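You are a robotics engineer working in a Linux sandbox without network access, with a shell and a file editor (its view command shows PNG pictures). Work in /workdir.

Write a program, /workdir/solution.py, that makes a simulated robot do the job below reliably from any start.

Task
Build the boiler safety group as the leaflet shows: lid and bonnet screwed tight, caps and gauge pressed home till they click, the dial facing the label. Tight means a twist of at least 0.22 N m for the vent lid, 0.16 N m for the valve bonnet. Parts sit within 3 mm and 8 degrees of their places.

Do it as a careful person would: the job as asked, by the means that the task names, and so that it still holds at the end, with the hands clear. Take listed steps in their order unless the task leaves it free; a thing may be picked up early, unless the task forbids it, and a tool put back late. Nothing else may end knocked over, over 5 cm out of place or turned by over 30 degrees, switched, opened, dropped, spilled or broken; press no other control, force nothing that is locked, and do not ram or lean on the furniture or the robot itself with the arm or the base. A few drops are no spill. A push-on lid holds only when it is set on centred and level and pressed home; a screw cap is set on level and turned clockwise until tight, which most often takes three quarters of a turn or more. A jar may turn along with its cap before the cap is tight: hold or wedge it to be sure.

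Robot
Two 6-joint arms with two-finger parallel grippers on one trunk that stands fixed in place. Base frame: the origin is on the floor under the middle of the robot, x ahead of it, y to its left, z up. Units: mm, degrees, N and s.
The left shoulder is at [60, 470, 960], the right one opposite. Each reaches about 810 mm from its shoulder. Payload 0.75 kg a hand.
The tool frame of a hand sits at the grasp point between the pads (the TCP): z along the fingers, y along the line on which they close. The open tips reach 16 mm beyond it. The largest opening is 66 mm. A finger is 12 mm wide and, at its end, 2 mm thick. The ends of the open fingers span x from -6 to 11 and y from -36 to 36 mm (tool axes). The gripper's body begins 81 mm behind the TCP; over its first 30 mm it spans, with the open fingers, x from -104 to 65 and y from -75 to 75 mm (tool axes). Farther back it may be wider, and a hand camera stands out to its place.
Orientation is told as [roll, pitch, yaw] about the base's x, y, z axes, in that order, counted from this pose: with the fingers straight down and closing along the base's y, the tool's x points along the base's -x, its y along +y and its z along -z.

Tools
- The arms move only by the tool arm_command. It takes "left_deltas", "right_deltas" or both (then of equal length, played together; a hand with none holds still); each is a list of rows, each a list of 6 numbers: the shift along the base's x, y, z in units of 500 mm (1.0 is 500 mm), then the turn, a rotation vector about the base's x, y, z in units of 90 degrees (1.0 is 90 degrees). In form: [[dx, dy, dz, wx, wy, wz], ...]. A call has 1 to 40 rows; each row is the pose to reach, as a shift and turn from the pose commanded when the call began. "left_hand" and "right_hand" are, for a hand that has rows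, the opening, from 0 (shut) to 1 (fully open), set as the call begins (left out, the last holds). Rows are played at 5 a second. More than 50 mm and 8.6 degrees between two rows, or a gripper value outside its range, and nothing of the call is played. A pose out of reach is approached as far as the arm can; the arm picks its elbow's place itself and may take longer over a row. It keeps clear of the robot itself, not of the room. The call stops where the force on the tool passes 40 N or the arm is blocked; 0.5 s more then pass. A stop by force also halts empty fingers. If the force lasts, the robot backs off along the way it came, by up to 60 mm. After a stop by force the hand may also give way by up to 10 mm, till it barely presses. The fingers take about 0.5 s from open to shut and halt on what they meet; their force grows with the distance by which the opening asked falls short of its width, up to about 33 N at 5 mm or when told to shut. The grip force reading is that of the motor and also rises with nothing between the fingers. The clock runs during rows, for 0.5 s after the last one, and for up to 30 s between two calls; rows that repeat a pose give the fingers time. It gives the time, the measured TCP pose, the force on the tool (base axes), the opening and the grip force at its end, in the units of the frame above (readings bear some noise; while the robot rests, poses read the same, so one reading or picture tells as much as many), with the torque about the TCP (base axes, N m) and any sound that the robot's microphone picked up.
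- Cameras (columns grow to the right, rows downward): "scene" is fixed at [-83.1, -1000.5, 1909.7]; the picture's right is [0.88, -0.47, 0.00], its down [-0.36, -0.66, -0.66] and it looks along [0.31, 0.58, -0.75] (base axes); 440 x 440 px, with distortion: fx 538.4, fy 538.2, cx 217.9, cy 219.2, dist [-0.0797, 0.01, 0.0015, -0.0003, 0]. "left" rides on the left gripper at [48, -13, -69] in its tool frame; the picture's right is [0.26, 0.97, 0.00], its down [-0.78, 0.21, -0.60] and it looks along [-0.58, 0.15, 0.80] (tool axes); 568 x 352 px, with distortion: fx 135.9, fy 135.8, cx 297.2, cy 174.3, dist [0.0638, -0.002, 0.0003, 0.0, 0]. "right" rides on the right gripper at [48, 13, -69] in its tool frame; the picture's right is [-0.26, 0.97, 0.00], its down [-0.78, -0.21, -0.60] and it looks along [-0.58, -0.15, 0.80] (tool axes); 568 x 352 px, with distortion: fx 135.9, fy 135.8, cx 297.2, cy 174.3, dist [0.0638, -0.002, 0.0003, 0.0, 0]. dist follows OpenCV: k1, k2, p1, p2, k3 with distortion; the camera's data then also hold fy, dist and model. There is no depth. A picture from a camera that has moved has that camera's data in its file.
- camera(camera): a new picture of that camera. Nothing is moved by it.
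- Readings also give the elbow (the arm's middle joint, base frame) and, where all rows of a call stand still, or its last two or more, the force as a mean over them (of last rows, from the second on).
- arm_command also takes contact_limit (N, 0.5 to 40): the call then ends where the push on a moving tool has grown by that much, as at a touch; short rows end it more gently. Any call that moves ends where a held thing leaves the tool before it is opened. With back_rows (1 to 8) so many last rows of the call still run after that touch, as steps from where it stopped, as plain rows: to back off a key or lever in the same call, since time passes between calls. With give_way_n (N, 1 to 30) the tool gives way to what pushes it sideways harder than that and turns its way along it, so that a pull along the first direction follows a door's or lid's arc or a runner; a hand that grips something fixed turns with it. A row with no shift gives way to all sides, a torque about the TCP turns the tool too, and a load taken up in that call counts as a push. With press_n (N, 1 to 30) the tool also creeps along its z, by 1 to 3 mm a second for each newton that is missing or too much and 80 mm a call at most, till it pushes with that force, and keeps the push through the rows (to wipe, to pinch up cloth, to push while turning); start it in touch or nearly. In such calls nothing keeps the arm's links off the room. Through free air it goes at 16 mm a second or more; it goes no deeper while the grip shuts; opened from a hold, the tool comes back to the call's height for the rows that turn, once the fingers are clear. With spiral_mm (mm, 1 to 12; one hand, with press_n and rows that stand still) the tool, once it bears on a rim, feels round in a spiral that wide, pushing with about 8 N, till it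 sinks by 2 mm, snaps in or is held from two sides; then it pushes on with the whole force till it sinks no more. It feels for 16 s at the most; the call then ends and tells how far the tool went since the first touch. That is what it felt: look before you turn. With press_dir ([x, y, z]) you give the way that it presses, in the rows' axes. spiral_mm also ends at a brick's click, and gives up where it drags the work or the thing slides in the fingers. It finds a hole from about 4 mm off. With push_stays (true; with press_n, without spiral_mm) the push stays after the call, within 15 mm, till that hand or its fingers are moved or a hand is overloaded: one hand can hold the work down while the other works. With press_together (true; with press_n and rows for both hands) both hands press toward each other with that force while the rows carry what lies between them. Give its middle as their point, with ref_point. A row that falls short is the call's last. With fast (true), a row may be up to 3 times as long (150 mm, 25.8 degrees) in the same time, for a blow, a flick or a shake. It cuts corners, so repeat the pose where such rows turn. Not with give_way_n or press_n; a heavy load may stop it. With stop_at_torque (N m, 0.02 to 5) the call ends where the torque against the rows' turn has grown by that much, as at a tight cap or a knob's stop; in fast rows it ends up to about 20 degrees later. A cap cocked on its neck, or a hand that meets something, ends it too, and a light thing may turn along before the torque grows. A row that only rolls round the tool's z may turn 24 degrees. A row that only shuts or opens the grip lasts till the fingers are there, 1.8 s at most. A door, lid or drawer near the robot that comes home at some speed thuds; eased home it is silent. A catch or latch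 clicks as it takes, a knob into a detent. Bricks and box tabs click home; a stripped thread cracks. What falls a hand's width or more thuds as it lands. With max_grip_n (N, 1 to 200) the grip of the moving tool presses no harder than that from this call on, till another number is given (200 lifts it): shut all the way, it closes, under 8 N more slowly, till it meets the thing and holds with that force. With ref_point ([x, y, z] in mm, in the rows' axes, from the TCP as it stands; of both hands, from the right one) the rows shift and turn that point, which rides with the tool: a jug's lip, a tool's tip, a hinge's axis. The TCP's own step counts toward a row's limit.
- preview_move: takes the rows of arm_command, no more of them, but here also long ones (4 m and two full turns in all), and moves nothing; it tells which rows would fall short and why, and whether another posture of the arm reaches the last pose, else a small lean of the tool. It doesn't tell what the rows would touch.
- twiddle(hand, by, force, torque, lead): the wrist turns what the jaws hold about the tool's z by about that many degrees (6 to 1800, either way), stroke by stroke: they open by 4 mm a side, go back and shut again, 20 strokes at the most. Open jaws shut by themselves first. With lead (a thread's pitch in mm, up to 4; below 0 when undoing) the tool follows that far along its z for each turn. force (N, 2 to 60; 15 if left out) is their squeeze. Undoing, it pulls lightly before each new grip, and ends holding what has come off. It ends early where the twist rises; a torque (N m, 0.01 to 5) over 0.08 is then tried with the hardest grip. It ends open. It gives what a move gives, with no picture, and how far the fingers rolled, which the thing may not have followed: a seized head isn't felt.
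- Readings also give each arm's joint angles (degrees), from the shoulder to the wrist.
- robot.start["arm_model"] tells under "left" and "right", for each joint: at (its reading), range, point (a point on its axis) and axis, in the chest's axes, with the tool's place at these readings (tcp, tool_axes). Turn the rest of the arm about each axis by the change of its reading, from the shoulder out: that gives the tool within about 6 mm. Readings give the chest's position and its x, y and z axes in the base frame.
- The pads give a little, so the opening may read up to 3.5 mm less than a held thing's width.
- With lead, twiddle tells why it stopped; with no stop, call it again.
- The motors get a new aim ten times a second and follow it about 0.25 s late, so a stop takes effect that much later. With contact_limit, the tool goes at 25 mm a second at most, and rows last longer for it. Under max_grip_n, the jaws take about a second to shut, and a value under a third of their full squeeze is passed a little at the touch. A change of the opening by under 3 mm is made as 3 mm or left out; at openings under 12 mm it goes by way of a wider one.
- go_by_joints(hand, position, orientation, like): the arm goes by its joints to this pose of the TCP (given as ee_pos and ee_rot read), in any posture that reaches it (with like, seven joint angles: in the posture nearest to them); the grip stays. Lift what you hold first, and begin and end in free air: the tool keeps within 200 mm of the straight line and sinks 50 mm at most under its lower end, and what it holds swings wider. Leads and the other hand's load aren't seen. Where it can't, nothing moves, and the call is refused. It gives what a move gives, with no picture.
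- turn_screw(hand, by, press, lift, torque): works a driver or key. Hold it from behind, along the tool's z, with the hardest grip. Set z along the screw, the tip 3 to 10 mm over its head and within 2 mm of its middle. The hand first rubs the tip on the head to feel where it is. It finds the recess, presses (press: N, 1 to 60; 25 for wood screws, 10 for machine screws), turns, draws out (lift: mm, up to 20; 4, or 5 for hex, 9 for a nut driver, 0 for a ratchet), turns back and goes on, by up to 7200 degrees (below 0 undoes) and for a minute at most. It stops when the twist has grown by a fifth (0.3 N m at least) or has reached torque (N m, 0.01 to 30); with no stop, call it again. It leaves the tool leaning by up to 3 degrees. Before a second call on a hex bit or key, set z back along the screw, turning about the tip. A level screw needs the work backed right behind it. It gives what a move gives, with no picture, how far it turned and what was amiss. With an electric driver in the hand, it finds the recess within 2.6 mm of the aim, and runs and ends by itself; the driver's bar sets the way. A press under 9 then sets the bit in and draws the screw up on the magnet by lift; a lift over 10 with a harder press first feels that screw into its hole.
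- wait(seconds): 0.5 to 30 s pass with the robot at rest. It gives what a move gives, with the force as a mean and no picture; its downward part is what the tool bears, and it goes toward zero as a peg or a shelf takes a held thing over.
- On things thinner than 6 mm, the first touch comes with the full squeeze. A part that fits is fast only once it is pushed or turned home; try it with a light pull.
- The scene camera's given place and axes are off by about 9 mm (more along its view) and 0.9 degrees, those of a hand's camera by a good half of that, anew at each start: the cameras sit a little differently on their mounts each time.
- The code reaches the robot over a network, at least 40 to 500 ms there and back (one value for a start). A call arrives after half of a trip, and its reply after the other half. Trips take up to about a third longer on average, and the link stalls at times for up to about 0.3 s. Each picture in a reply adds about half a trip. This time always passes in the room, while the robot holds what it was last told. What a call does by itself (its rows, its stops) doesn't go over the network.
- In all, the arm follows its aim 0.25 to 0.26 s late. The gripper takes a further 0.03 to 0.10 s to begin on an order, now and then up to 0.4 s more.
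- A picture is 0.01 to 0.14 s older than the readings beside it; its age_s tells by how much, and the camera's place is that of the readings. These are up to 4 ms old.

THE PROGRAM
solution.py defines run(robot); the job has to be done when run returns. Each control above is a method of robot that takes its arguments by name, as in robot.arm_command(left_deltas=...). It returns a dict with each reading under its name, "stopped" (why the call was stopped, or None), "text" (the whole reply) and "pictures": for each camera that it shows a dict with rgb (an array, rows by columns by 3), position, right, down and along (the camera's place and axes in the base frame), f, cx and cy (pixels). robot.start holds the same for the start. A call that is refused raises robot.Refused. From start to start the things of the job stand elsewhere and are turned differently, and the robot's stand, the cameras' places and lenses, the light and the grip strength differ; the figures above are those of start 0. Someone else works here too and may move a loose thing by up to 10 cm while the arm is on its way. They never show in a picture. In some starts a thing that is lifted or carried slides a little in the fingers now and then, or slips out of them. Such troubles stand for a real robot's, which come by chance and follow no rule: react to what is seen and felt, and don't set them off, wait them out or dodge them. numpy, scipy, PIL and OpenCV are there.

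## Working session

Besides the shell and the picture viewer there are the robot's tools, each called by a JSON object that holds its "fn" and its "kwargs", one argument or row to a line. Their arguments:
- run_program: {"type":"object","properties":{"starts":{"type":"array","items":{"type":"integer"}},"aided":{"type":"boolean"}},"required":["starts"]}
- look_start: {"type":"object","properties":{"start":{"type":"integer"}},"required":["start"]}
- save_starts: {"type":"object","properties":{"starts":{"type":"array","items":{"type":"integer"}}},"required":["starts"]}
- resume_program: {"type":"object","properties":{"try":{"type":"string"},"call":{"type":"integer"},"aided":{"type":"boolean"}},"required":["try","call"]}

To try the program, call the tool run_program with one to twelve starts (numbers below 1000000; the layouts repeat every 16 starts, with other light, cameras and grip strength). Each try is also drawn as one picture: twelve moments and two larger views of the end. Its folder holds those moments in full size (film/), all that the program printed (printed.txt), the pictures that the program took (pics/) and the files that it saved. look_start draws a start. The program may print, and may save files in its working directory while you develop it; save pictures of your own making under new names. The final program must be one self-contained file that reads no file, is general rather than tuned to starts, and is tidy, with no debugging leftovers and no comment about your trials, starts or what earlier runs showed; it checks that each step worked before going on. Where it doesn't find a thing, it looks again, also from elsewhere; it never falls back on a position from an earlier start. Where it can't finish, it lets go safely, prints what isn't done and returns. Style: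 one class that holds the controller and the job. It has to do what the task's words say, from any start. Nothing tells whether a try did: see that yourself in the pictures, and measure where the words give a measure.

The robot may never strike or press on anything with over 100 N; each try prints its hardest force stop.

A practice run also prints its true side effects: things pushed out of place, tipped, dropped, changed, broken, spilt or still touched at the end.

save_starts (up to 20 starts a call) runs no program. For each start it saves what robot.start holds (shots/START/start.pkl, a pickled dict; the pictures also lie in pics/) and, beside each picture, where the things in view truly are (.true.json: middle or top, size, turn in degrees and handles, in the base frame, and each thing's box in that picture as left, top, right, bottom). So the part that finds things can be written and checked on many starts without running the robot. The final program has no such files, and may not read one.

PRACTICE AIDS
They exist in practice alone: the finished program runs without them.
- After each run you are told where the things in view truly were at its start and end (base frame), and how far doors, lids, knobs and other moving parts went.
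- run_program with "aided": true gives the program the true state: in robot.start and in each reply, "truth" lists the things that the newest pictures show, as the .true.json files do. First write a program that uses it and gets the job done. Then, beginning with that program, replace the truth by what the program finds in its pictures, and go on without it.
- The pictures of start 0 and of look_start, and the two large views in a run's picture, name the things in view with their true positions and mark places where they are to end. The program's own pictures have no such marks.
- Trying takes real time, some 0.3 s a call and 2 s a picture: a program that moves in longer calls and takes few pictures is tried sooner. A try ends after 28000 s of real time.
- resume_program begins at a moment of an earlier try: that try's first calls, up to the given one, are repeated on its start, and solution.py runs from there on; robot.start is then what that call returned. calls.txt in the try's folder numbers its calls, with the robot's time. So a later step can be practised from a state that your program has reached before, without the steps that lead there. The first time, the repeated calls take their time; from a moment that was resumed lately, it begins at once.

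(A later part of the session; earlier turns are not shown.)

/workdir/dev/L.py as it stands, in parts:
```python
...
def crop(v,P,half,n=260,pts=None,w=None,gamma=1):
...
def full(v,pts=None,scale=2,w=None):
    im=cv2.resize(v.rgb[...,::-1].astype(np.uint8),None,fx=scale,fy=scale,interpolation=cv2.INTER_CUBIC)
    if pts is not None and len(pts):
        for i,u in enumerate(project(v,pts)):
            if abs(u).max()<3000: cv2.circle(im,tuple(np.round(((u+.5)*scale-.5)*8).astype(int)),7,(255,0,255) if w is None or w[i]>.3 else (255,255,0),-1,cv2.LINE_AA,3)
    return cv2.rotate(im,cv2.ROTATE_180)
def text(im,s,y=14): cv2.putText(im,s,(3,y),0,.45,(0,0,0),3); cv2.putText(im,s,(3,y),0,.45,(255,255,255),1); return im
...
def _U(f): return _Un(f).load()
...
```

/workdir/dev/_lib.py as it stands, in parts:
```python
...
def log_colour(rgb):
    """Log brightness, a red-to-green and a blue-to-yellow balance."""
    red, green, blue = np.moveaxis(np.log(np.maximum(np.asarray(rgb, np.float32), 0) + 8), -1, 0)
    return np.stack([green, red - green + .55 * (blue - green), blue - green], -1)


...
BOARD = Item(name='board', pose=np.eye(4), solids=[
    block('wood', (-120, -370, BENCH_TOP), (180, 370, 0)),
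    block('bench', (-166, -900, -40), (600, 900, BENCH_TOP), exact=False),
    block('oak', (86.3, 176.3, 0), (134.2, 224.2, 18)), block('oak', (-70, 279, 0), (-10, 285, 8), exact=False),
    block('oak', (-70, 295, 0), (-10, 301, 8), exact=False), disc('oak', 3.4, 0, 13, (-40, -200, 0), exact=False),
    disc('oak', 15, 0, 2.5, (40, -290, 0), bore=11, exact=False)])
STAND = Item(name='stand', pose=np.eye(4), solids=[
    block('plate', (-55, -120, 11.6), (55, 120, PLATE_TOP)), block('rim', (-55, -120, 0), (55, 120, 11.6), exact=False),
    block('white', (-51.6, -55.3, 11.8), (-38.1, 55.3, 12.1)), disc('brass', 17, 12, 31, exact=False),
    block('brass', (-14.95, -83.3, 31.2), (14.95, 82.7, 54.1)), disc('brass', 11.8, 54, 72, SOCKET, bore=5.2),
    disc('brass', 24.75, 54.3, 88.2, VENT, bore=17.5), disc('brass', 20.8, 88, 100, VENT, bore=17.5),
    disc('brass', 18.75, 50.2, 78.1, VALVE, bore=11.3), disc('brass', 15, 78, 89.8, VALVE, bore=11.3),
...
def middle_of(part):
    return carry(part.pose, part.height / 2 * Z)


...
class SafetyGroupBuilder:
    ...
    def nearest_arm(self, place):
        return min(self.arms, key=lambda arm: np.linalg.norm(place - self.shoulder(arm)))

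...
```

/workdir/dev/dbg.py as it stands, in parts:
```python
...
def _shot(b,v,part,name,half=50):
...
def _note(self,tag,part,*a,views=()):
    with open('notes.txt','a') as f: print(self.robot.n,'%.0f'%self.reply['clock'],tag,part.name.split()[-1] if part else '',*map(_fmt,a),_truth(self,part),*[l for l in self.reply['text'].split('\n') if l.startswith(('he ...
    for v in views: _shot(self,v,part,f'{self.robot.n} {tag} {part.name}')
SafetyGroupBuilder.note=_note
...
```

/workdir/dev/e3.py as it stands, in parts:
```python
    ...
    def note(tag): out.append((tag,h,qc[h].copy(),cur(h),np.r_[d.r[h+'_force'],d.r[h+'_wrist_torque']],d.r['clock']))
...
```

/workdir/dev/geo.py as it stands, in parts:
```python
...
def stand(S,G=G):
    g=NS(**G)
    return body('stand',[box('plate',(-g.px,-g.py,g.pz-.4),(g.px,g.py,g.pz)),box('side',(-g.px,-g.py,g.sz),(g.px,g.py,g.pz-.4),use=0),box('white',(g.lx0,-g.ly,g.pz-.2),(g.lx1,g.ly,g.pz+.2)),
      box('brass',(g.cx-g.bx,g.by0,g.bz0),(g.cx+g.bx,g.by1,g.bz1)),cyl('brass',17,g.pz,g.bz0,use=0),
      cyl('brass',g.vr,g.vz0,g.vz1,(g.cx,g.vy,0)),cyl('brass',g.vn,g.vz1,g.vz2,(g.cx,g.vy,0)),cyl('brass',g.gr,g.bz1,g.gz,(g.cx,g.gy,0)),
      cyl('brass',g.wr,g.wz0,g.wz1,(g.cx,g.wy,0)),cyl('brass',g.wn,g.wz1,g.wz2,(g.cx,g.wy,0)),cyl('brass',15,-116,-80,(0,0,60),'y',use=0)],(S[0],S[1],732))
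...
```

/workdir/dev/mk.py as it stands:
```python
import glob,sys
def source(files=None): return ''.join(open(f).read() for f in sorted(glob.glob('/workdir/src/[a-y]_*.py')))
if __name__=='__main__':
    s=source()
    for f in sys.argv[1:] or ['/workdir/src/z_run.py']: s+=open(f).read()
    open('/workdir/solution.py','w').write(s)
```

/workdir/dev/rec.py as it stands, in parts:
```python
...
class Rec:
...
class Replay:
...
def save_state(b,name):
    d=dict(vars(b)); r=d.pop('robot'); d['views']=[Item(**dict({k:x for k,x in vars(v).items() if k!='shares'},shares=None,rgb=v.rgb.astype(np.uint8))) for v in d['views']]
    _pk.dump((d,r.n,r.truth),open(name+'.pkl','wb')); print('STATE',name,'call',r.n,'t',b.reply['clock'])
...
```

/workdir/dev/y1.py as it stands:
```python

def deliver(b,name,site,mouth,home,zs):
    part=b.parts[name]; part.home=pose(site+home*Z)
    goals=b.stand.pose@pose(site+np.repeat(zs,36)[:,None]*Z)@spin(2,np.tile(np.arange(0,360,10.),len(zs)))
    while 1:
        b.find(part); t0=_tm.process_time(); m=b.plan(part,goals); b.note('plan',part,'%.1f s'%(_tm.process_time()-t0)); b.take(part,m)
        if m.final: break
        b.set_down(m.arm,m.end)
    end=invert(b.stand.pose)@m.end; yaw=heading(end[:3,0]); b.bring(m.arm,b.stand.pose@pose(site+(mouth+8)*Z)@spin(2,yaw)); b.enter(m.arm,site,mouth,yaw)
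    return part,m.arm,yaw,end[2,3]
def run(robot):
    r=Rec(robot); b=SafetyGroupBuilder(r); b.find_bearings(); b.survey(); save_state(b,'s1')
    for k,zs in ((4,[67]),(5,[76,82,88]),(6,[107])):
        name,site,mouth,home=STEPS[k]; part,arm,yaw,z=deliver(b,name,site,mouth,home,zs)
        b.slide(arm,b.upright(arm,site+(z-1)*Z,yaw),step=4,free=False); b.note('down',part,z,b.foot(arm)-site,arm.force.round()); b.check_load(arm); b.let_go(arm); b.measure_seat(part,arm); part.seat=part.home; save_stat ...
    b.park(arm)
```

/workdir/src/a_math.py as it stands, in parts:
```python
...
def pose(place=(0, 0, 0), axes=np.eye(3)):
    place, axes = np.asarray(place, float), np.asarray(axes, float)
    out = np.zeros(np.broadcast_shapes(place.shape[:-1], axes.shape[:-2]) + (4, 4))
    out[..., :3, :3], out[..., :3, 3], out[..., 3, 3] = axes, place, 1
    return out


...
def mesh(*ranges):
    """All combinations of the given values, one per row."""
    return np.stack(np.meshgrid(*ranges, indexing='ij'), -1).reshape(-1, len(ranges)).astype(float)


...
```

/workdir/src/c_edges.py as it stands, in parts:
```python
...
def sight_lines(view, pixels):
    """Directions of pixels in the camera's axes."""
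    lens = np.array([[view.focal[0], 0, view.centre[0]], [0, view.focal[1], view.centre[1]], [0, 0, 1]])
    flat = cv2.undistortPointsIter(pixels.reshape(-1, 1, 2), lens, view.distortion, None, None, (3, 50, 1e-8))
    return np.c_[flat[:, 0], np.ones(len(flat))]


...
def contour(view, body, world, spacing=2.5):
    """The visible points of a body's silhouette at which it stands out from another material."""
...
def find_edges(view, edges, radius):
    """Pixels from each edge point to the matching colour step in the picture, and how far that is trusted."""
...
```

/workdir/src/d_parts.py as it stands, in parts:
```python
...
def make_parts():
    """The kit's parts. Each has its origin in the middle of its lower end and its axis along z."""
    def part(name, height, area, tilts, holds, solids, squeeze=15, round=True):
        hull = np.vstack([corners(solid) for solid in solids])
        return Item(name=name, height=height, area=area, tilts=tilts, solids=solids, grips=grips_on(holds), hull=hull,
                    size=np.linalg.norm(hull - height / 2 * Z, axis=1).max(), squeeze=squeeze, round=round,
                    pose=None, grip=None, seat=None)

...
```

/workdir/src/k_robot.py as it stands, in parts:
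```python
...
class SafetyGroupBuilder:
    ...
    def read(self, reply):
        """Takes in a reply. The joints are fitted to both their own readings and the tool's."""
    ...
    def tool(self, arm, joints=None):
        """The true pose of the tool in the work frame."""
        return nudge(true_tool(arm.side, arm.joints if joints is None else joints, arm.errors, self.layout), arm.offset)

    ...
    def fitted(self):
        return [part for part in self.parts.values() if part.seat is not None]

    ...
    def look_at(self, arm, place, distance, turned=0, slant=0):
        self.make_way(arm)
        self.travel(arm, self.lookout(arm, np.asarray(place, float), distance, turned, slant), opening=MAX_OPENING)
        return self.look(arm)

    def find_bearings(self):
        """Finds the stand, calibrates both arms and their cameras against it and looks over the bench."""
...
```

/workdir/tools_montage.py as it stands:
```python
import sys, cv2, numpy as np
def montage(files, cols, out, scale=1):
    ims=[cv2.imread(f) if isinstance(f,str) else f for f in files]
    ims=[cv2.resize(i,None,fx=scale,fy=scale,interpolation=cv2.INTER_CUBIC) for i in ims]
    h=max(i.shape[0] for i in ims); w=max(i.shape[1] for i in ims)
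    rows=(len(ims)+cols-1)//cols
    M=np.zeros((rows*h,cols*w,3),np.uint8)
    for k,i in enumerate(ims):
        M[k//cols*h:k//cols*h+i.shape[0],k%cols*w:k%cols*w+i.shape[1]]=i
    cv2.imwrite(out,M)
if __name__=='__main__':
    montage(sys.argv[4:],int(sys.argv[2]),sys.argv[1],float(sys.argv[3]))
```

View /workdir/v/a.png

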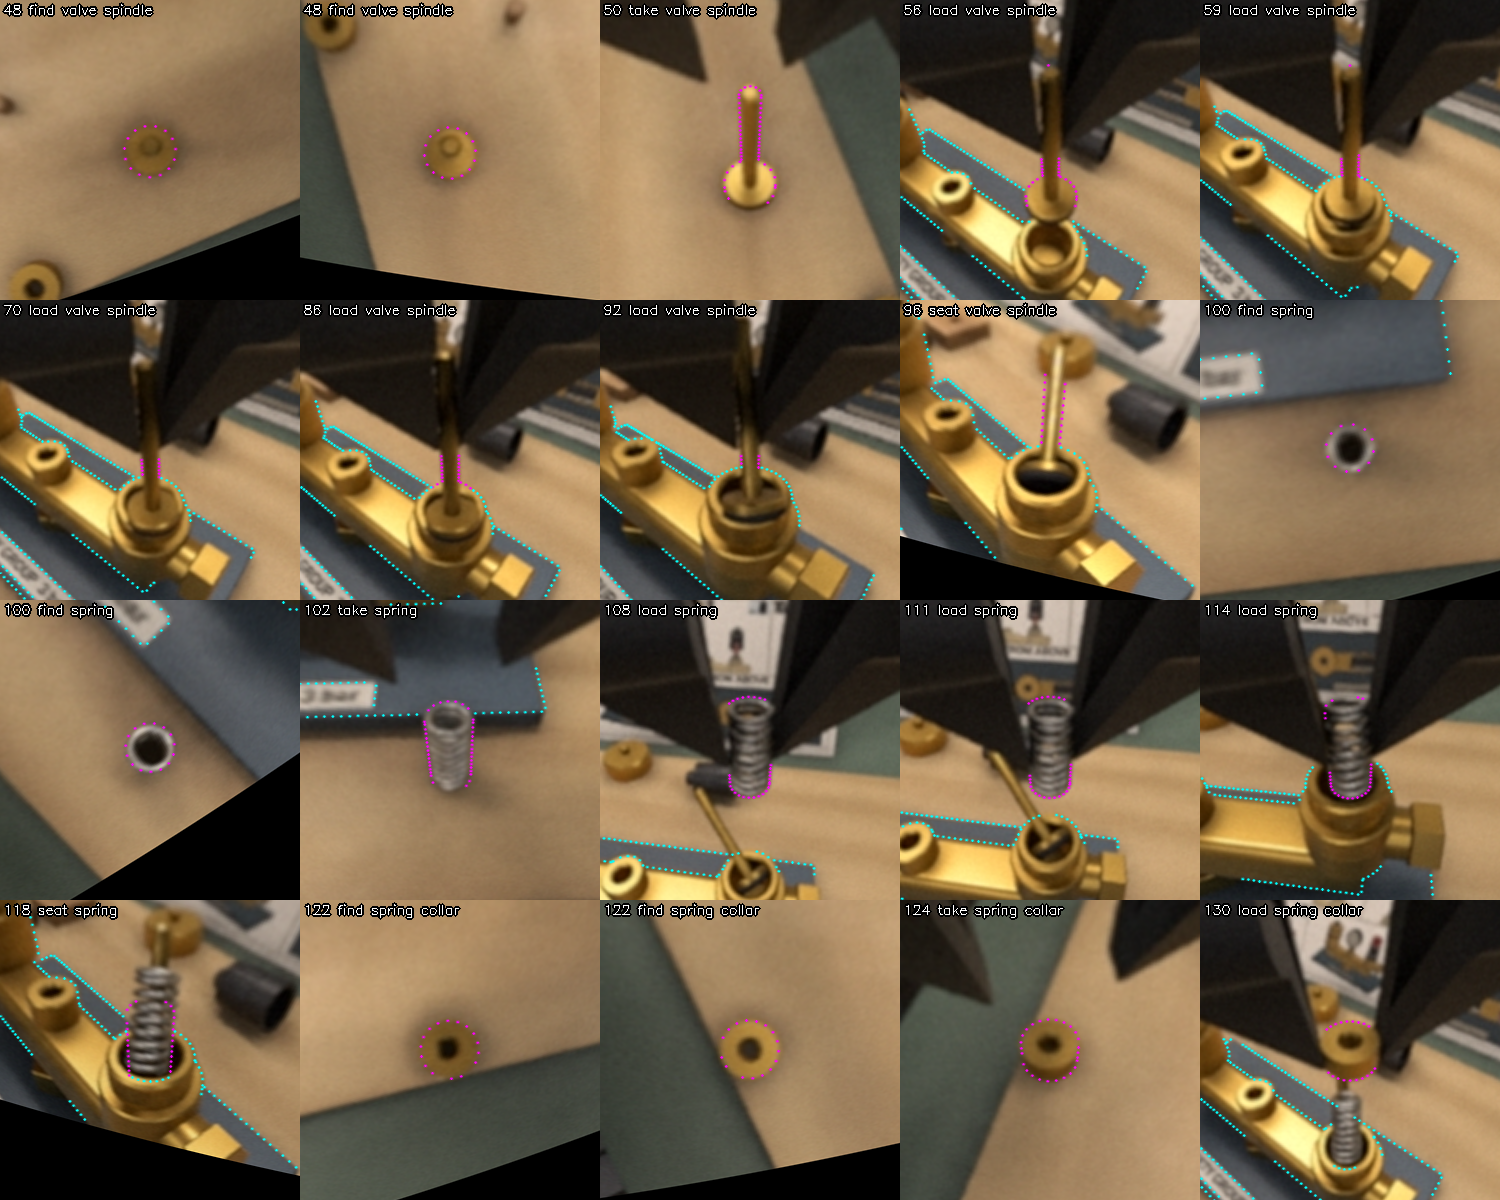

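```bash
cd /workdir/dev; python - <<'E'
s=open('dbg.py').read()
s=s.replace('''    for v in views: _shot(''','''    if views:
        V=[Item(**dict(vars(v),shares=None,rgb=cv2.imencode('.png',v.rgb.astype(np.uint8))[1],hidden=cv2.imencode('.png',v.hidden)[1],arm=None,side=v.arm.side,mount=v.arm.mount)) for v in views]
        _pk.dump(dict(n=self.robot.n,tag=tag,name=part.name,views=V,poses={n:p.pose for n,p in self.parts.items()},seated=[p.name for p in self.fitted()],grip=part.grip,stand=self.stand.pose,tools={a.side:self.tool(a) for a in self.arms},truth=dict(self.robot.truth)),open('views.pkl','ab'))
    for v in views: _shot(''')
open('dbg.py','w').write(s)
s=open('L.py').read()
s+='''
def noted(run):
    f=open(f'/workdir/runs/{run}/views.pkl','rb'); out=[]
    while 1:
        try: d=Item(**_U(f))
        except EOFError: return out
        for v in d.views:
            v.rgb=cv2.imdecode(v.rgb,1); v.hidden=cv2.imdecode(v.hidden,0)
        out.append(d)
def scene(d):
    P={p.name:p for p in make_parts()}
    for n,f in d.poses.items(): P[n].pose=f
    st=Item(**dict(vars(STAND),pose=d.stand))
    for v in d.views:
        v.rgb=v.rgb.astype(np.float32); v.arm=Item(rays=sight_lines(v,mesh(np.arange(.5,352,2),np.arange(.5,568,2))[:,::-1].copy()))
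    return P[d.name],[BOARD,st]+[p for p in P.values() if p.pose is not None]
def tc(d,name=None):
    k=d.truth['safety group kit board']['centre']; return np.array(d.truth[name or d.name]['centre'])-[k[0]-30,k[1],732]
def save(ims,n=5,name='a'):
    ims=list(ims)+[ims[0]*0]*(-len(ims)%n); cv2.imwrite(f'/workdir/v/{name}.png',np.vstack([np.hstack(ims[i:i+n]) for i in range(0,len(ims),n)]))
'''
open('L.py','w').write(s)
E
cat > replay.py <<'E'
import sys,os,mk
d='/workdir/runs/'+sys.argv[1]; os.chdir(d)
for f in ('views.pkl','notes.txt'):
    if os.path.exists(f): os.rename(f,f+'.old')
src=mk.source()+''.join(open('/workdir/dev/'+f).read() for f in sys.argv[2:])
exec(src)
R=Replay(d+'/log.pkl'); Rec=lambda r:r; save_state=lambda *a:None
try: run(R)
except (StopIteration,Trouble) as e: print(e)
E
(python replay.py 028_start3 rec.py dbg.py y1.py; python replay.py 028_start0 rec.py dbg.py y1.py) & python replay.py 028_start11 rec.py dbg.py y1.py; wait
cat > g1.py <<'E'
from L import *
ims=[]
for run in ('028_start0','028_start3','028_start11'):
    D=[d for d in noted(run) if d.name=='valve spindle' and d.tag in('take','load')][:3]
    for d in D:
        p,w=scene(d); v=d.views[0]; e=contour(v,p,w,1.5); off,tr=find_edges(v,e,3); e2=contour(v,w[1],w,2)
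        ims.append(text(crop(v,p.pose[:3,3]+5*Z,28,420,np.vstack([e.point,e2.point]),np.r_[tr,np.ones(len(e2.point))],gamma=.7),f'{run} {d.n} {tc(d)} {middle_of(p).round(1)}'))
save(ims,3)
E
python g1.py; python -c "
import pickle,sys; sys.path.insert(0,'/workdir/dev')
from L import *
print(noted('028_start3')[3].truth['valve spindle'])"
```

```text
the spring is nowhere to be seen
{'name': 'valve spindle', 'centre': [421.0, -8.0, 854.0], 'size': [20.0, 20.0, 60.0], 'yaw': 33.0, 'tilt': 2, 'foot_top_z': [823.0, 884.0]}
```

View /workdir/v/a.png

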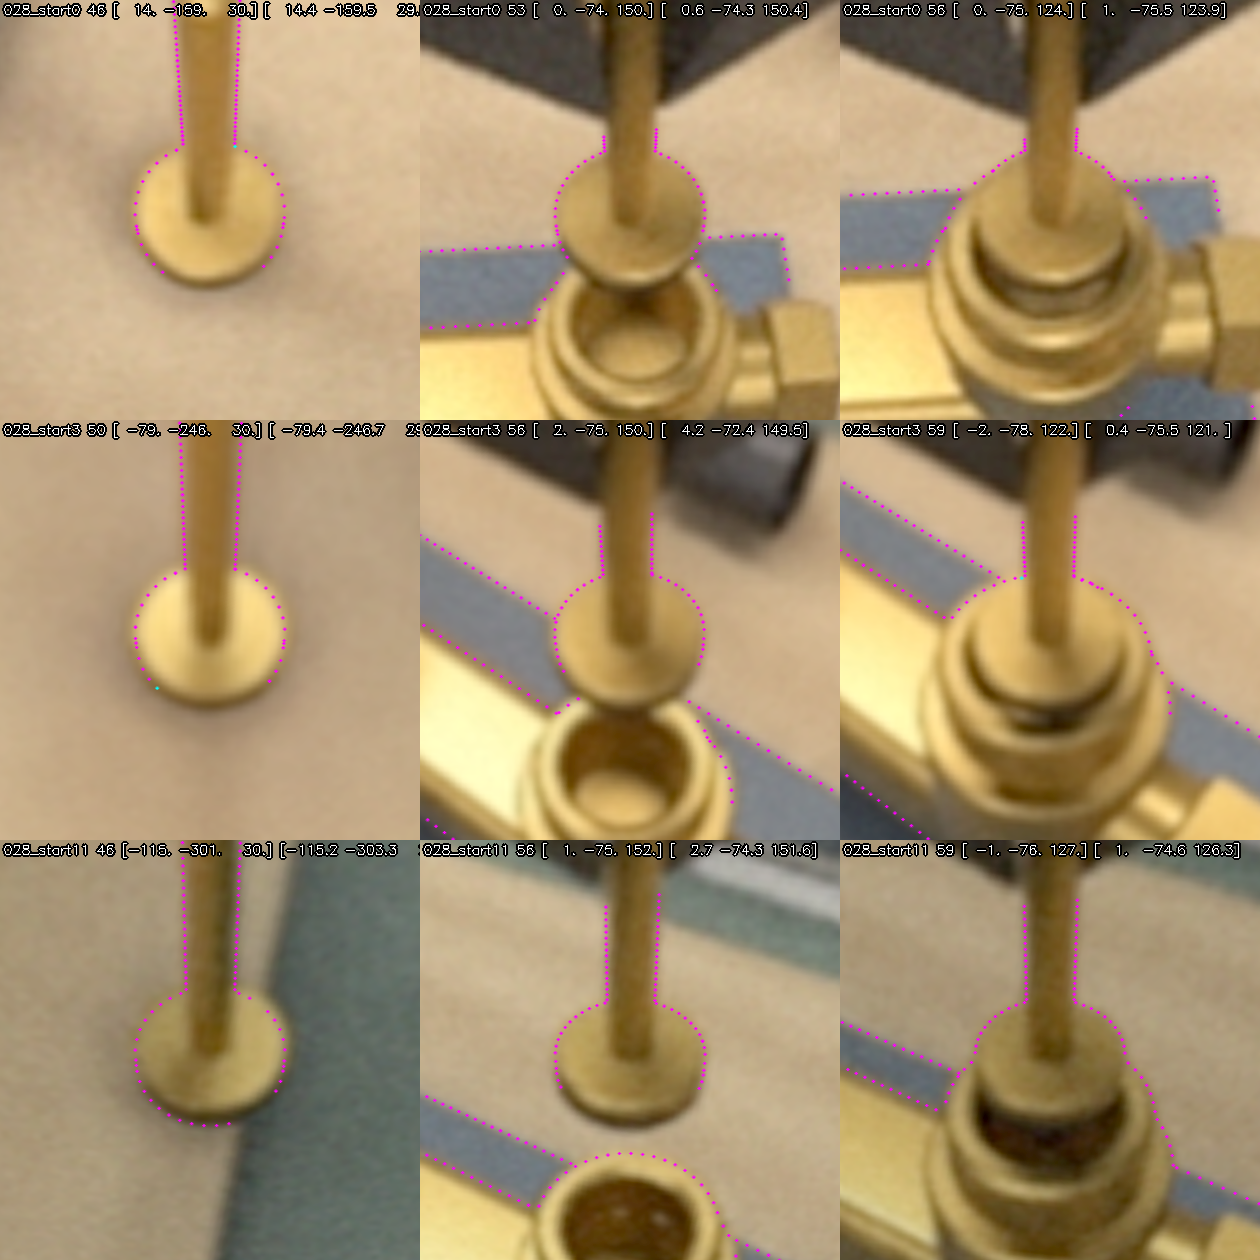

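```bash
cd /workdir/dev; cat > y2.py <<'E'

def run(robot):
    r=Rec(robot); b=SafetyGroupBuilder(r); b.find_bearings(); save_state(b,'s0'); b.views=[]
    T=r.truth; k=T['safety group kit board']['centre']; todo=[]
    for n,p in b.parts.items():
        if n not in T: print('not seen',n); continue
        todo.append((np.array(T[n]['centre'])-[k[0]-30,k[1],732],p))
    for c,p in sorted(todo,key=lambda a:a[0][1]):
        c=np.array(T[p.name]['centre'])-[k[0]-30,k[1],732]
        views=[b.look_at(b.nearest_arm(c),c,150,t,25) for t in (-40,40)]; p.pose=pose(c-p.height/2*Z); b.note('data',p,views=views); b.views=[]
    import resource; print('MB',resource.getrusage(0).ru_maxrss//1000)
E
python mk.py rec.py dbg.py y2.py
```

```text
(no output)
```

{"fn": "run_program", "kwargs": {
  "starts": [20,22,23,24,25,28,29,30,31,27],
  "aided": true
}}

```text
start 20: the program ran to its end; ended at 171 s after 85 calls; force stops 0; side effects: none; picture: runs/029_start20/film.png
truly, at the start (base frame, mm): float middle [354.0, 27.0, 756.0], turned -65.0 degrees; fibre washer middle [433.0, 310.0, 741.0], turned -90.0 degrees; valve spindle middle [506.0, -151.0, 762.0], turned -158.0 degrees; spring middle [376.0, 122.0, 749.0], turned -143.0 degrees; spring collar middle [329.0, -109.0, 725.0], turned -61.0 degrees; vent lid middle [569.0, 351.0, 748.0], turned -124.0 degrees; vent cap middle [452.0, 380.0, 739.0], turned 88.0 degrees; valve bonnet middle [636.0, -103.0, 750.0], turned -169.0 degrees; valve cap middle [409.0, -327.0, 741.0], turned 90.0 degrees; pressure gauge middle [577.0, 74.0, 744.0], turned -114.0 degrees; safety group stand middle [473.0, 20.0, 782.0], turned -90.0 degrees; safety group kit board middle [503.0, 20.0, 735.0],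 turned -90.0 degrees
truly, at the end (base frame, mm): float middle [354.0, 27.0, 756.0], turned -65.0 degrees; fibre washer middle [433.0, 310.0, 741.0], turned -90.0 degrees; spring middle [376.0, 122.0, 749.0], turned -143.0 degrees; spring collar middle [329.0, -109.0, 725.0], turned -61.0 degrees; vent lid middle [569.0, 351.0, 748.0], turned -124.0 degrees; vent cap middle [452.0, 380.0, 739.0], turned 88.0 degrees; valve cap middle [409.0, -327.0, 741.0], turned 90.0 degrees; pressure gauge middle [577.0, 74.0, 744.0], turned -114.0 degrees; blue thermometer middle [598.0, 524.0, 743.0], turned -90.0 degrees; air vent middle [660.0, 524.0, 762.0], turned -90.0 degrees; red thermometer middle [598.0, 596.0, 743.0], turned -90.0 degrees; square parts block middle [629.0, 560.0, 733.0], turned -90.0 degrees; air vent middle [660.0, 596.0, 762.0], turned -90.0 degrees; blue valve cap middle [583.0, 665.0, 735.0], turned -90.0 degrees; blue valve cap middle [648.0, 665.0, 735.0], turned -90.0 degrees; safety group stand middle [473.0, 20.0, 782.0], turned -90.0 degrees
STATE s0 call 44 t 78.1
MB 246

start 22: the program ran to its end; ended at 138 s after 81 calls; force stops 0; side effects: none; picture: runs/029_start22/film.png
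truly, at the start (base frame, mm): float middle [376.0, 27.0, 744.0], turned -47.0 degrees; fibre washer middle [483.0, 210.0, 741.0], turned -90.0 degrees; valve spindle middle [516.0, -351.0, 762.0], turned 10.0 degrees; spring middle [423.0, -246.0, 749.0], turned 51.0 degrees; spring collar middle [406.0, -150.0, 736.0], turned -78.0 degrees; vent lid middle [635.0, 269.0, 748.0], turned 62.0 degrees; vent cap middle [443.0, 117.0, 739.0], turned -164.0 degrees; valve bonnet middle [687.0, -105.0, 750.0], turned -9.0 degrees; valve cap middle [460.0, -350.0, 741.0], turned 89.0 degrees; pressure gauge middle [678.0, 190.0, 744.0], turned -154.0 degrees; safety group stand middle [523.0, -80.0, 782.0], turned -90.0 degrees; safety group kit board middle [553.0, -80.0, 735.0], turned -90.0 degrees
truly, at the end (base frame, mm): float middle [376.0, 27.0, 744.0], turned -47.0 degrees; fibre washer middle [483.0, 210.0, 741.0], turned -90.0 degrees; valve spindle middle [516.0, -351.0, 762.0], turned 10.0 degrees; spring middle [423.0, -246.0, 749.0], turned 51.0 degrees; spring collar middle [406.0, -150.0, 736.0], turned -78.0 degrees; vent lid middle [635.0, 269.0, 748.0], turned 62.0 degrees; vent cap middle [443.0, 117.0, 739.0], turned -164.0 degrees; valve bonnet middle [687.0, -105.0, 750.0], turned -9.0 degrees; valve cap middle [460.0, -350.0, 741.0], turned 89.0 degrees; pressure gauge middle [678.0, 190.0, 744.0], turned -154.0 degrees; blue thermometer middle [648.0, 424.0, 743.0], turned -90.0 degrees; air vent middle [710.0, 424.0, 762.0], turned -90.0 degrees; square parts block middle [679.0, 460.0, 733.0], turned -90.0 degrees; red thermometer middle [648.0, 496.0, 743.0], turned -90.0 degrees; blue valve cap middle [633.0, 565.0, 735.0], turned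 -90.0 degrees; blue valve cap middle [698.0, 565.0, 735.0], turned -90.0 degrees
STATE s0 call 40 t 59.4
MB 245

start 23: the program ran to its end; ended at 139 s after 81 calls; force stops 0; side effects: none; picture: runs/029_start23/film.png
truly, at the start (base frame, mm): float middle [602.0, 237.0, 756.0], turned 55.0 degrees; fibre washer middle [483.0, 260.0, 741.0], turned -90.0 degrees; valve spindle middle [556.0, -252.0, 762.0], turned 146.0 degrees; spring middle [414.0, 87.0, 749.0], turned 8.0 degrees; spring collar middle [465.0, -219.0, 736.0], turned -156.0 degrees; vent lid middle [637.0, 58.0, 748.0], turned 99.0 degrees; vent cap middle [567.0, 337.0, 739.0], turned -160.0 degrees; valve bonnet middle [669.0, -168.0, 750.0], turned -85.0 degrees; valve cap middle [420.0, -109.0, 741.0], turned -37.0 degrees; pressure gauge middle [631.0, -82.0, 744.0], turned -95.0 degrees; safety group stand middle [523.0, -30.0, 782.0], turned -90.0 degrees; safety group kit board middle [553.0, -30.0, 735.0], turned -90.0 degrees
truly, at the end (base frame, mm): float middle [602.0, 237.0, 756.0], turned 55.0 degrees; fibre washer middle [483.0, 260.0, 741.0], turned -90.0 degrees; valve spindle middle [556.0, -252.0, 762.0], turned 146.0 degrees; spring middle [414.0, 87.0, 749.0], turned 8.0 degrees; spring collar middle [465.0, -219.0, 736.0], turned -156.0 degrees; vent cap middle [567.0, 337.0, 739.0], turned -160.0 degrees; valve cap middle [420.0, -109.0, 741.0], turned -37.0 degrees; blue thermometer middle [648.0, 474.0, 743.0], turned -90.0 degrees; air vent middle [710.0, 474.0, 762.0], turned -90.0 degrees; square parts block middle [679.0, 510.0, 733.0], turned -90.0 degrees; red thermometer middle [648.0, 546.0, 743.0], turned -90.0 degrees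; air vent middle [710.0, 546.0, 762.0], turned -90.0 degrees; red handle middle [761.0, 655.0, 730.0], turned -94.0 degrees; safety group stand middle [523.0, -30.0, 782.0], turned -90.0 degrees; safety group kit board middle [553.0, -30.0, 735.0], turned -90.0 degrees; blue handle middle [809.0, 655.0, 730.0], turned -86.0 degrees
STATE s0 call 40 t 60.2
MB 244

start 24: the program ran to its end; ended at 179 s after 81 calls; force stops 0; side effects: none; picture: runs/029_start24/film.png
truly, at the start (base frame, mm): float middle [470.0, 535.0, 737.0], turned 2.0 degrees; fibre washer middle [433.0, 410.0, 741.0], turned -90.0 degrees; valve spindle middle [342.0, -6.0, 750.0], turned 66.0 degrees; spring middle [459.0, -100.0, 749.0], turned 149.0 degrees; spring collar middle [525.0, -25.0, 736.0], turned 82.0 degrees; vent lid middle [573.0, 451.0, 748.0], turned -153.0 degrees; vent cap middle [366.0, 299.0, 739.0], turned 10.0 degrees; valve bonnet middle [687.0, -211.0, 738.0], turned 15.0 degrees; valve cap middle [378.0, -223.0, 741.0], turned -14.0 degrees; pressure gauge middle [584.0, 285.0, 768.0], turned 165.0 degrees; safety group stand middle [473.0, 120.0, 782.0], turned -90.0 degrees; safety group kit board middle [503.0, 120.0, 735.0], turned -90.0 degrees
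truly, at the end (base frame, mm): float middle [470.0, 535.0, 737.0], turned 2.0 degrees; fibre washer middle [433.0, 410.0, 741.0], turned -90.0 degrees; valve spindle middle [342.0, -6.0, 750.0], turned 66.0 degrees; spring middle [459.0, -100.0, 749.0], turned 149.0 degrees; spring collar middle [525.0, -25.0, 736.0], turned 82.0 degrees; vent lid middle [573.0, 451.0, 748.0], turned -153.0 degrees; vent cap middle [366.0, 299.0, 739.0], turned 10.0 degrees; valve bonnet middle [687.0, -211.0, 738.0], turned 15.0 degrees; valve cap middle [378.0, -223.0, 741.0], turned -14.0 degrees; pressure gauge middle [584.0, 285.0, 768.0], turned 165.0 degrees; blue thermometer middle [598.0, 624.0, 743.0], turned -90.0 degrees; red thermometer middle [598.0, 696.0, 743.0], turned -90.0 degrees; air vent middle [660.0, 624.0, 762.0], turned -90.0 degrees; square parts block middle [629.0, 660.0, 733.0], turned -90.0 degrees; air vent middle [660.0, 696.0, 762.0], turned -90.0 degrees; blue valve cap middle [583.0, 765.0, 735.0], turned -90.0 degrees
STATE s0 call 40 t 81.1
MB 245

start 25: the program crashed; ended at 17 s after 10 calls; force stops 0; side effects: none; picture: runs/029_start25/film.png
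truly, at the start (base frame, mm): float middle [483.0, 223.0, 756.0], turned 17.0 degrees; fibre washer middle [383.0, 360.0, 741.0], turned -90.0 degrees; valve spindle middle [420.0, -116.0, 762.0], turned 45.0 degrees; spring middle [343.0, -254.0, 749.0], turned 1.0 degrees; spring collar middle [360.0, -161.0, 736.0], turned -87.0 degrees; vent lid middle [548.0, 431.0, 748.0], turned 59.0 degrees; vent cap middle [333.0, 181.0, 739.0], turned -108.0 degrees; valve bonnet middle [535.0, -125.0, 750.0], turned -172.0 degrees; valve cap middle [430.0, -266.0, 741.0], turned 38.0 degrees; pressure gauge middle [623.0, 309.0, 738.0], turned -2.0 degrees; safety group stand middle [423.0, 70.0, 782.0], turned -90.0 degrees; safety group kit board middle [453.0, 70.0, 735.0], turned -90.0 degrees
truly, at the end (base frame, mm): float middle [483.0, 223.0, 756.0], turned 17.0 degrees; fibre washer middle [383.0, 360.0, 741.0], turned -90.0 degrees; valve spindle middle [420.0, -116.0, 762.0], turned 45.0 degrees; spring middle [343.0, -254.0, 749.0], turned 1.0 degrees; spring collar middle [360.0, -161.0, 736.0], turned -87.0 degrees; vent lid middle [548.0, 431.0, 748.0], turned 59.0 degrees; vent cap middle [333.0, 181.0, 739.0], turned -108.0 degrees; valve bonnet middle [535.0, -125.0, 750.0], turned -172.0 degrees; valve cap middle [430.0, -266.0, 741.0], turned 38.0 degrees; pressure gauge middle [623.0, 309.0, 738.0], turned -2.0 degrees; safety group stand middle [423.0, 70.0, 782.0], turned -90.0 degrees; safety group kit board middle [453.0, 70.0, 735.0], turned -90.0 degrees; leaflet middle [730.0, 33.0, 853.0], turned -89.0 degrees
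Traceback (most recent call last):
  File "solution.py", line 1467, in run
    r=Rec(robot); b=SafetyGroupBuilder(r); b.find_bearings(); save_state(b,'s0'); b.views=[]
                                           ~~~~~~~~~~~~~~~^^
  File "solution.py", line 1072, in find_bearings
    raise Trouble('the stand was not found')
<run_path>.Trouble: the stand was not found

start 28: the program ran to its end; ended at 150 s after 81 calls; force stops 0; side effects: none; picture: runs/029_start28/film.png
truly, at the start (base frame, mm): float middle [423.0, 174.0, 744.0], turned -105.0 degrees; fibre washer middle [533.0, 310.0, 741.0], turned -90.0 degrees; valve spindle middle [465.0, -45.0, 762.0], turned 125.0 degrees; spring middle [596.0, -360.0, 737.0], turned -121.0 degrees; spring collar middle [439.0, 38.0, 725.0], turned 90.0 degrees; vent lid middle [672.0, 288.0, 748.0], turned 96.0 degrees; vent cap middle [462.0, 262.0, 739.0], turned 104.0 degrees; valve bonnet middle [734.0, -231.0, 750.0], turned 48.0 degrees; valve cap middle [537.0, -302.0, 741.0], turned 136.0 degrees; pressure gauge middle [687.0, 156.0, 744.0], turned 26.0 degrees; safety group stand middle [573.0, 20.0, 782.0], turned -90.0 degrees
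truly, at the end (base frame, mm): float middle [423.0, 174.0, 744.0], turned -105.0 degrees; fibre washer middle [533.0, 310.0, 741.0], turned -90.0 degrees; valve spindle middle [465.0, -45.0, 762.0], turned 125.0 degrees; spring middle [596.0, -360.0, 737.0], turned -121.0 degrees; spring collar middle [439.0, 38.0, 725.0], turned 90.0 degrees; vent lid middle [672.0, 288.0, 748.0], turned 96.0 degrees; vent cap middle [462.0, 262.0, 739.0], turned 104.0 degrees; valve bonnet middle [734.0, -231.0, 750.0], turned 48.0 degrees; valve cap middle [537.0, -302.0, 741.0], turned 136.0 degrees; pressure gauge middle [687.0, 156.0, 744.0], turned 26.0 degrees; blue thermometer middle [698.0, 524.0, 743.0], turned -90.0 degrees; air vent middle [760.0, 524.0, 762.0], turned -90.0 degrees; safety group stand middle [573.0, 20.0, 782.0], turned -90.0 degrees; square parts block middle [729.0, 560.0, 733.0], turned -90.0 degrees; safety group kit board middle [603.0, 20.0, 735.0], turned -90.0 degrees; red thermometer middle [698.0, 596.0, 743.0], turned -90.0 degrees
STATE s0 call 40 t 65.6
MB 245

start 29: the program ran to its end; ended at 165 s after 81 calls; force stops 0; side effects: none; picture: runs/029_start29/film.png
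truly, at the start (base frame, mm): float middle [361.0, 120.0, 736.0], turned -89.0 degrees; fibre washer middle [483.0, 360.0, 741.0], turned -90.0 degrees; valve spindle middle [428.0, -220.0, 762.0], turned 153.0 degrees; spring middle [442.0, -289.0, 749.0], turned -1.0 degrees; spring collar middle [410.0, 9.0, 736.0], turned -140.0 degrees; vent lid middle [670.0, 114.0, 748.0], turned -29.0 degrees; vent cap middle [498.0, 225.0, 739.0], turned 101.0 degrees; valve bonnet middle [671.0, -198.0, 750.0], turned 110.0 degrees; valve cap middle [419.0, -121.0, 741.0], turned -64.0 degrees; pressure gauge middle [610.0, 16.0, 747.0], turned 93.0 degrees; safety group stand middle [523.0, 70.0, 782.0], turned -90.0 degrees; safety group kit board middle [553.0, 70.0, 735.0], turned -90.0 degrees
truly, at the end (base frame, mm): float middle [361.0, 120.0, 736.0], turned -89.0 degrees; fibre washer middle [483.0, 360.0, 741.0], turned -90.0 degrees; valve spindle middle [428.0, -220.0, 762.0], turned 153.0 degrees; spring middle [442.0, -289.0, 749.0], turned -1.0 degrees; spring collar middle [410.0, 9.0, 736.0], turned -140.0 degrees; vent lid middle [670.0, 114.0, 748.0], turned -29.0 degrees; vent cap middle [498.0, 225.0, 739.0], turned 101.0 degrees; valve cap middle [419.0, -121.0, 741.0], turned -64.0 degrees; pressure gauge middle [610.0, 16.0, 747.0], turned 93.0 degrees; blue thermometer middle [648.0, 574.0, 743.0], turned -90.0 degrees; air vent middle [710.0, 574.0, 762.0], turned -90.0 degrees; safety group stand middle [523.0, 70.0, 782.0], turned -90.0 degrees; square parts block middle [679.0, 610.0, 733.0], turned -90.0 degrees; safety group kit board middle [553.0, 70.0, 735.0], turned -90.0 degrees; red thermometer middle [648.0, 646.0, 743.0],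 turned -90.0 degrees; air vent middle [710.0, 646.0, 762.0], turned -90.0 degrees
STATE s0 call 40 t 72.8
MB 244

start 30: the program ran to its end; ended at 153 s after 81 calls; force stops 0; side effects: none; picture: runs/029_start30/film.png
truly, at the start (base frame, mm): float middle [514.0, 491.0, 736.0], turned -3.0 degrees; fibre washer middle [433.0, 360.0, 741.0], turned -90.0 degrees; valve spindle middle [358.0, 93.0, 762.0], turned 119.0 degrees; spring middle [389.0, -109.0, 749.0], turned -13.0 degrees; spring collar middle [431.0, -243.0, 736.0], turned -112.0 degrees; vent lid middle [601.0, 401.0, 748.0], turned -120.0 degrees; vent cap middle [379.0, 484.0, 728.0], turned 171.0 degrees; valve bonnet middle [612.0, -12.0, 750.0], turned 83.0 degrees; valve cap middle [342.0, -225.0, 736.0], turned 18.0 degrees; pressure gauge middle [573.0, 222.0, 744.0], turned 85.0 degrees; safety group stand middle [473.0, 70.0, 782.0], turned -90.0 degrees; safety group kit board middle [503.0, 70.0, 735.0], turned -90.0 degrees; blue thermometer middle [598.0, 574.0, 743.0], turned -90.0 degrees
truly, at the end (base frame, mm): float middle [514.0, 491.0, 736.0], turned -3.0 degrees; valve spindle middle [358.0, 93.0, 762.0], turned 119.0 degrees; spring middle [389.0, -109.0, 749.0], turned -13.0 degrees; spring collar middle [431.0, -243.0, 736.0], turned -112.0 degrees; vent lid middle [601.0, 401.0, 748.0], turned -120.0 degrees; valve cap middle [342.0, -225.0, 736.0], turned 18.0 degrees; pressure gauge middle [573.0, 222.0, 744.0], turned 85.0 degrees; blue thermometer middle [598.0, 574.0, 743.0], turned -90.0 degrees; air vent middle [660.0, 574.0, 762.0], turned -90.0 degrees; red thermometer middle [598.0, 646.0, 743.0], turned -90.0 degrees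; square parts block middle [629.0, 610.0, 733.0], turned -90.0 degrees; air vent middle [660.0, 646.0, 762.0], turned -90.0 degrees; blue valve cap middle [583.0, 715.0, 735.0], turned -90.0 degrees; blue valve cap middle [648.0, 715.0, 735.0], turned -90.0 degrees; blue valve cap middle [583.0, 780.0, 735.0], turned -90.0 degrees; blue valve cap middle [648.0, 780.0, 735.0], turned -90.0 degrees
STATE s0 call 40 t 69.2
MB 244

start 31: the program ran to its end; ended at 180 s after 81 calls; force stops 0; side effects: none; picture: runs/029_start31/film.png
truly, at the start (base frame, mm): float middle [416.0, 173.0, 756.0], turned 89.0 degrees; fibre washer middle [483.0, 260.0, 741.0], turned -90.0 degrees; valve spindle middle [346.0, -97.0, 722.0], turned -36.0 degrees; spring middle [569.0, -381.0, 749.0], turned -31.0 degrees; spring collar middle [522.0, -208.0, 736.0], turned -59.0 degrees; vent lid middle [653.0, 231.0, 748.0], turned -147.0 degrees; vent cap middle [535.0, 245.0, 739.0], turned 140.0 degrees; valve bonnet middle [654.0, -190.0, 750.0], turned 152.0 degrees; valve cap middle [531.0, -279.0, 741.0], turned -14.0 degrees; pressure gauge middle [669.0, 132.0, 744.0], turned -28.0 degrees; safety group stand middle [523.0, -30.0, 782.0], turned -90.0 degrees; safety group kit board middle [553.0, -30.0, 735.0], turned -90.0 degrees
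truly, at the end (base frame, mm): float middle [416.0, 173.0, 756.0], turned 89.0 degrees; fibre washer middle [483.0, 260.0, 741.0], turned -90.0 degrees; valve spindle middle [346.0, -97.0, 722.0], turned -36.0 degrees; spring middle [569.0, -381.0, 749.0], turned -31.0 degrees; spring collar middle [522.0, -208.0, 736.0], turned -59.0 degrees; vent lid middle [653.0, 231.0, 748.0], turned -147.0 degrees; vent cap middle [535.0, 245.0, 739.0], turned 140.0 degrees; valve bonnet middle [654.0, -190.0, 750.0], turned 152.0 degrees; valve cap middle [531.0, -279.0, 741.0], turned -14.0 degrees; pressure gauge middle [669.0, 132.0, 744.0], turned -28.0 degrees; blue thermometer middle [648.0, 474.0, 743.0], turned -90.0 degrees; air vent middle [710.0, 474.0, 762.0], turned -90.0 degrees; safety group stand middle [523.0, -30.0, 782.0], turned -90.0 degrees; square parts block middle [679.0, 510.0, 733.0], turned -90.0 degrees; red thermometer middle [648.0, 546.0, 743.0], turned -90.0 degrees; safety group kit board middle [553.0, -30.0, 735.0], turned -90.0 degrees
STATE s0 call 40 t 77.7
MB 245

start 27: the program ran to its end; ended at 144 s after 81 calls; force stops 0; side effects: none; picture: runs/029_start27/film.png
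truly, at the start (base frame, mm): float middle [473.0, 259.0, 756.0], turned 105.0 degrees; fibre washer middle [533.0, 310.0, 741.0], turned -90.0 degrees; valve spindle middle [458.0, -281.0, 762.0], turned 94.0 degrees; spring middle [644.0, -341.0, 749.0], turned 52.0 degrees; spring collar middle [488.0, -79.0, 736.0], turned 59.0 degrees; vent lid middle [691.0, 344.0, 748.0], turned -55.0 degrees; vent cap middle [619.0, 303.0, 739.0], turned 126.0 degrees; valve bonnet middle [705.0, -204.0, 750.0], turned -11.0 degrees; valve cap middle [434.0, -153.0, 729.0], turned -60.0 degrees; pressure gauge middle [719.0, 210.0, 768.0], turned 59.0 degrees; safety group stand middle [573.0, 20.0, 782.0], turned -90.0 degrees; safety group kit board middle [603.0, 20.0, 735.0], turned -90.0 degrees
truly, at the end (base frame, mm): float middle [473.0, 259.0, 756.0], turned 105.0 degrees; fibre washer middle [533.0, 310.0, 741.0], turned -90.0 degrees; valve spindle middle [458.0, -281.0, 762.0], turned 94.0 degrees; spring middle [644.0, -341.0, 749.0], turned 52.0 degrees; spring collar middle [488.0, -79.0, 736.0], turned 59.0 degrees; vent lid middle [691.0, 344.0, 748.0], turned -55.0 degrees; vent cap middle [619.0, 303.0, 739.0], turned 126.0 degrees; valve bonnet middle [705.0, -204.0, 750.0], turned -11.0 degrees; valve cap middle [434.0, -153.0, 729.0], turned -60.0 degrees; pressure gauge middle [719.0, 210.0, 768.0], turned 59.0 degrees; blue thermometer middle [698.0, 524.0, 743.0], turned -90.0 degrees; air vent middle [760.0, 524.0, 762.0], turned -90.0 degrees; square parts block middle [729.0, 560.0, 733.0], turned -90.0 degrees; red thermometer middle [698.0, 596.0, 743.0], turned -90.0 degrees; leaflet middle [900.0, 111.0, 853.0], turned -93.0 degrees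; blue valve cap middle [683.0, 665.0, 735.0], turned -90.0 degrees
STATE s0 call 40 t 63.9
MB 244
```

```bash
cd /workdir/dev; cat > g2.py <<'E'
from L import *
R=Replay('/workdir/runs/029_start25/log.pkl'); b=SafetyGroupBuilder(R); ims=[]
_fs=_lib.find_stand
def fs(v):
    r=_fs(v); print('find',r,'balance',v.balance); ims.append(v); return r
_lib.find_stand=fs
_al=_lib.align
def al(*a):
    f=_al(*a); print('  align',f.support,f.count); return f
_lib.align=al
try: b.find_bearings()
except Exception as e: print(e)
save([full(v,scale=1) for v in ims],2)
for v in ims[:1]:
    t=log_colour(cv2.blur(v.rgb,(5,5)))-v.balance; pickle.dump(t,open('/tmp/t.pkl','wb'))
E
python g2.py
```

```text
Traceback (most recent call last):
  File "/workdir/dev/g2.py", line 3, in <module>
    _fs=_lib.find_stand
        ^^^^
NameError: name '_lib' is not defined
```

View /workdir/v/a.png

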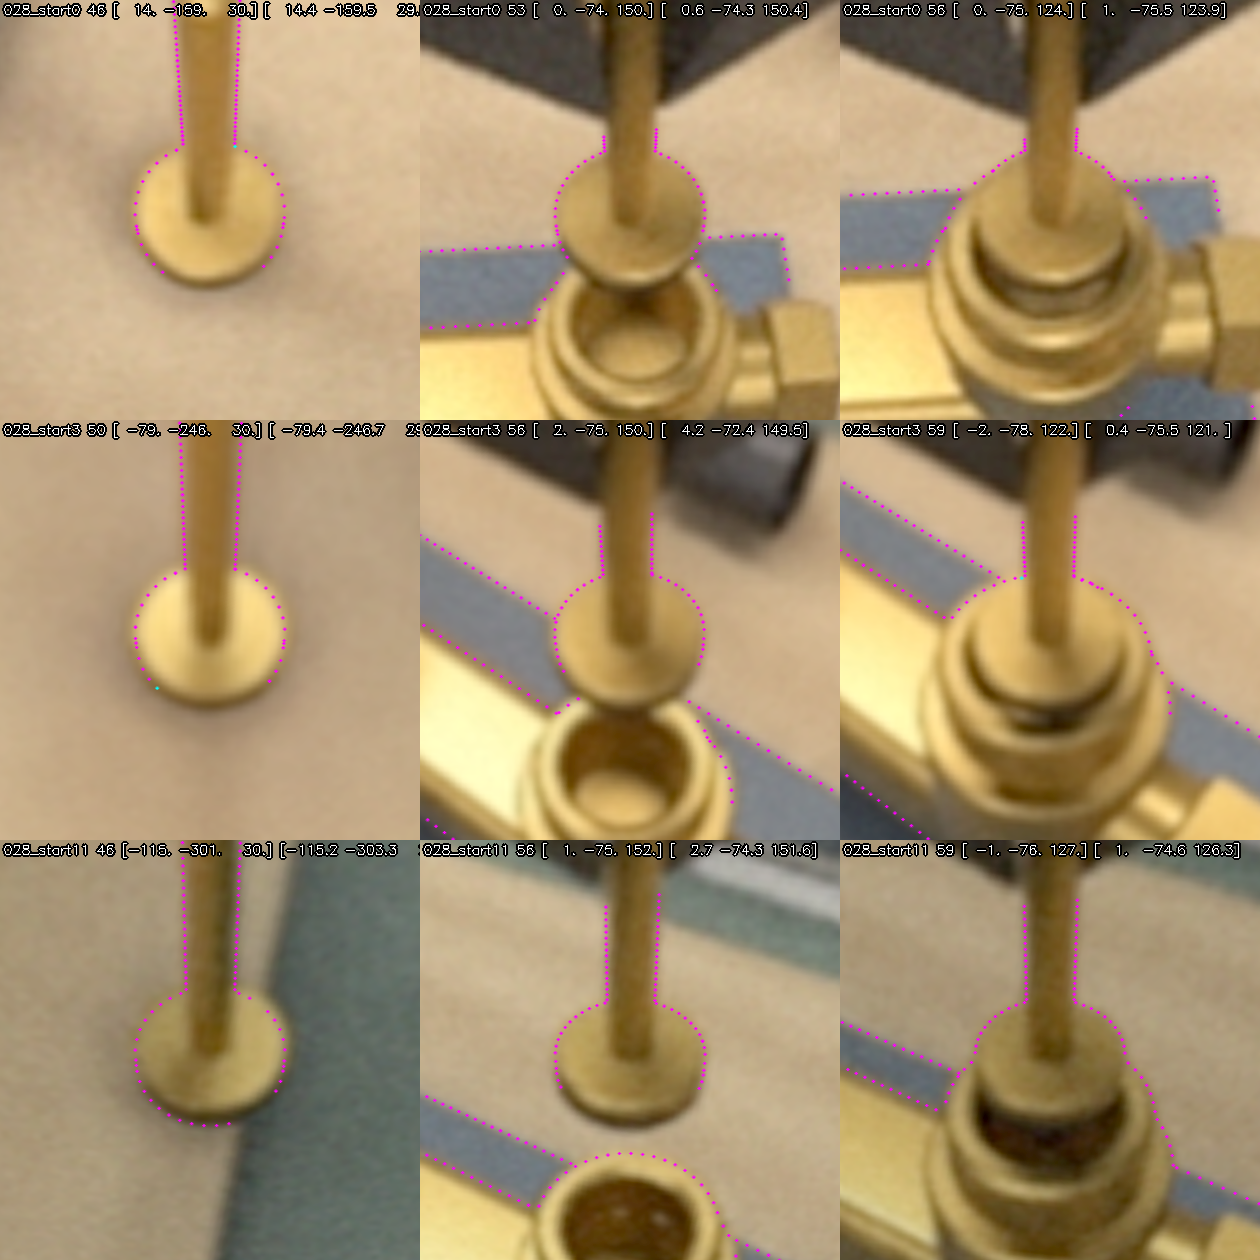

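```bash
cd /workdir/dev; sed -i '1a import _lib' g2.py; python g2.py
```

```text
  align 0.847700784636487 86
find ((np.float64(90.0), np.float64(54.0), -60), np.float32(0.000102030965)) balance [ 5.05 -0.01 -0.14]
find ((np.float64(198.0), np.float64(12.0), -10), np.float32(0.00013879378)) balance [ 5.07 -0.   -0.13]
find ((np.float64(84.0), np.float64(60.0), -60), np.float32(0.000107633714)) balance [ 5.03 -0.01 -0.14]
find ((np.float64(204.0), np.float64(24.0), -10), np.float32(0.00015489548)) balance [ 5.02 -0.   -0.13]
the stand was not found
```

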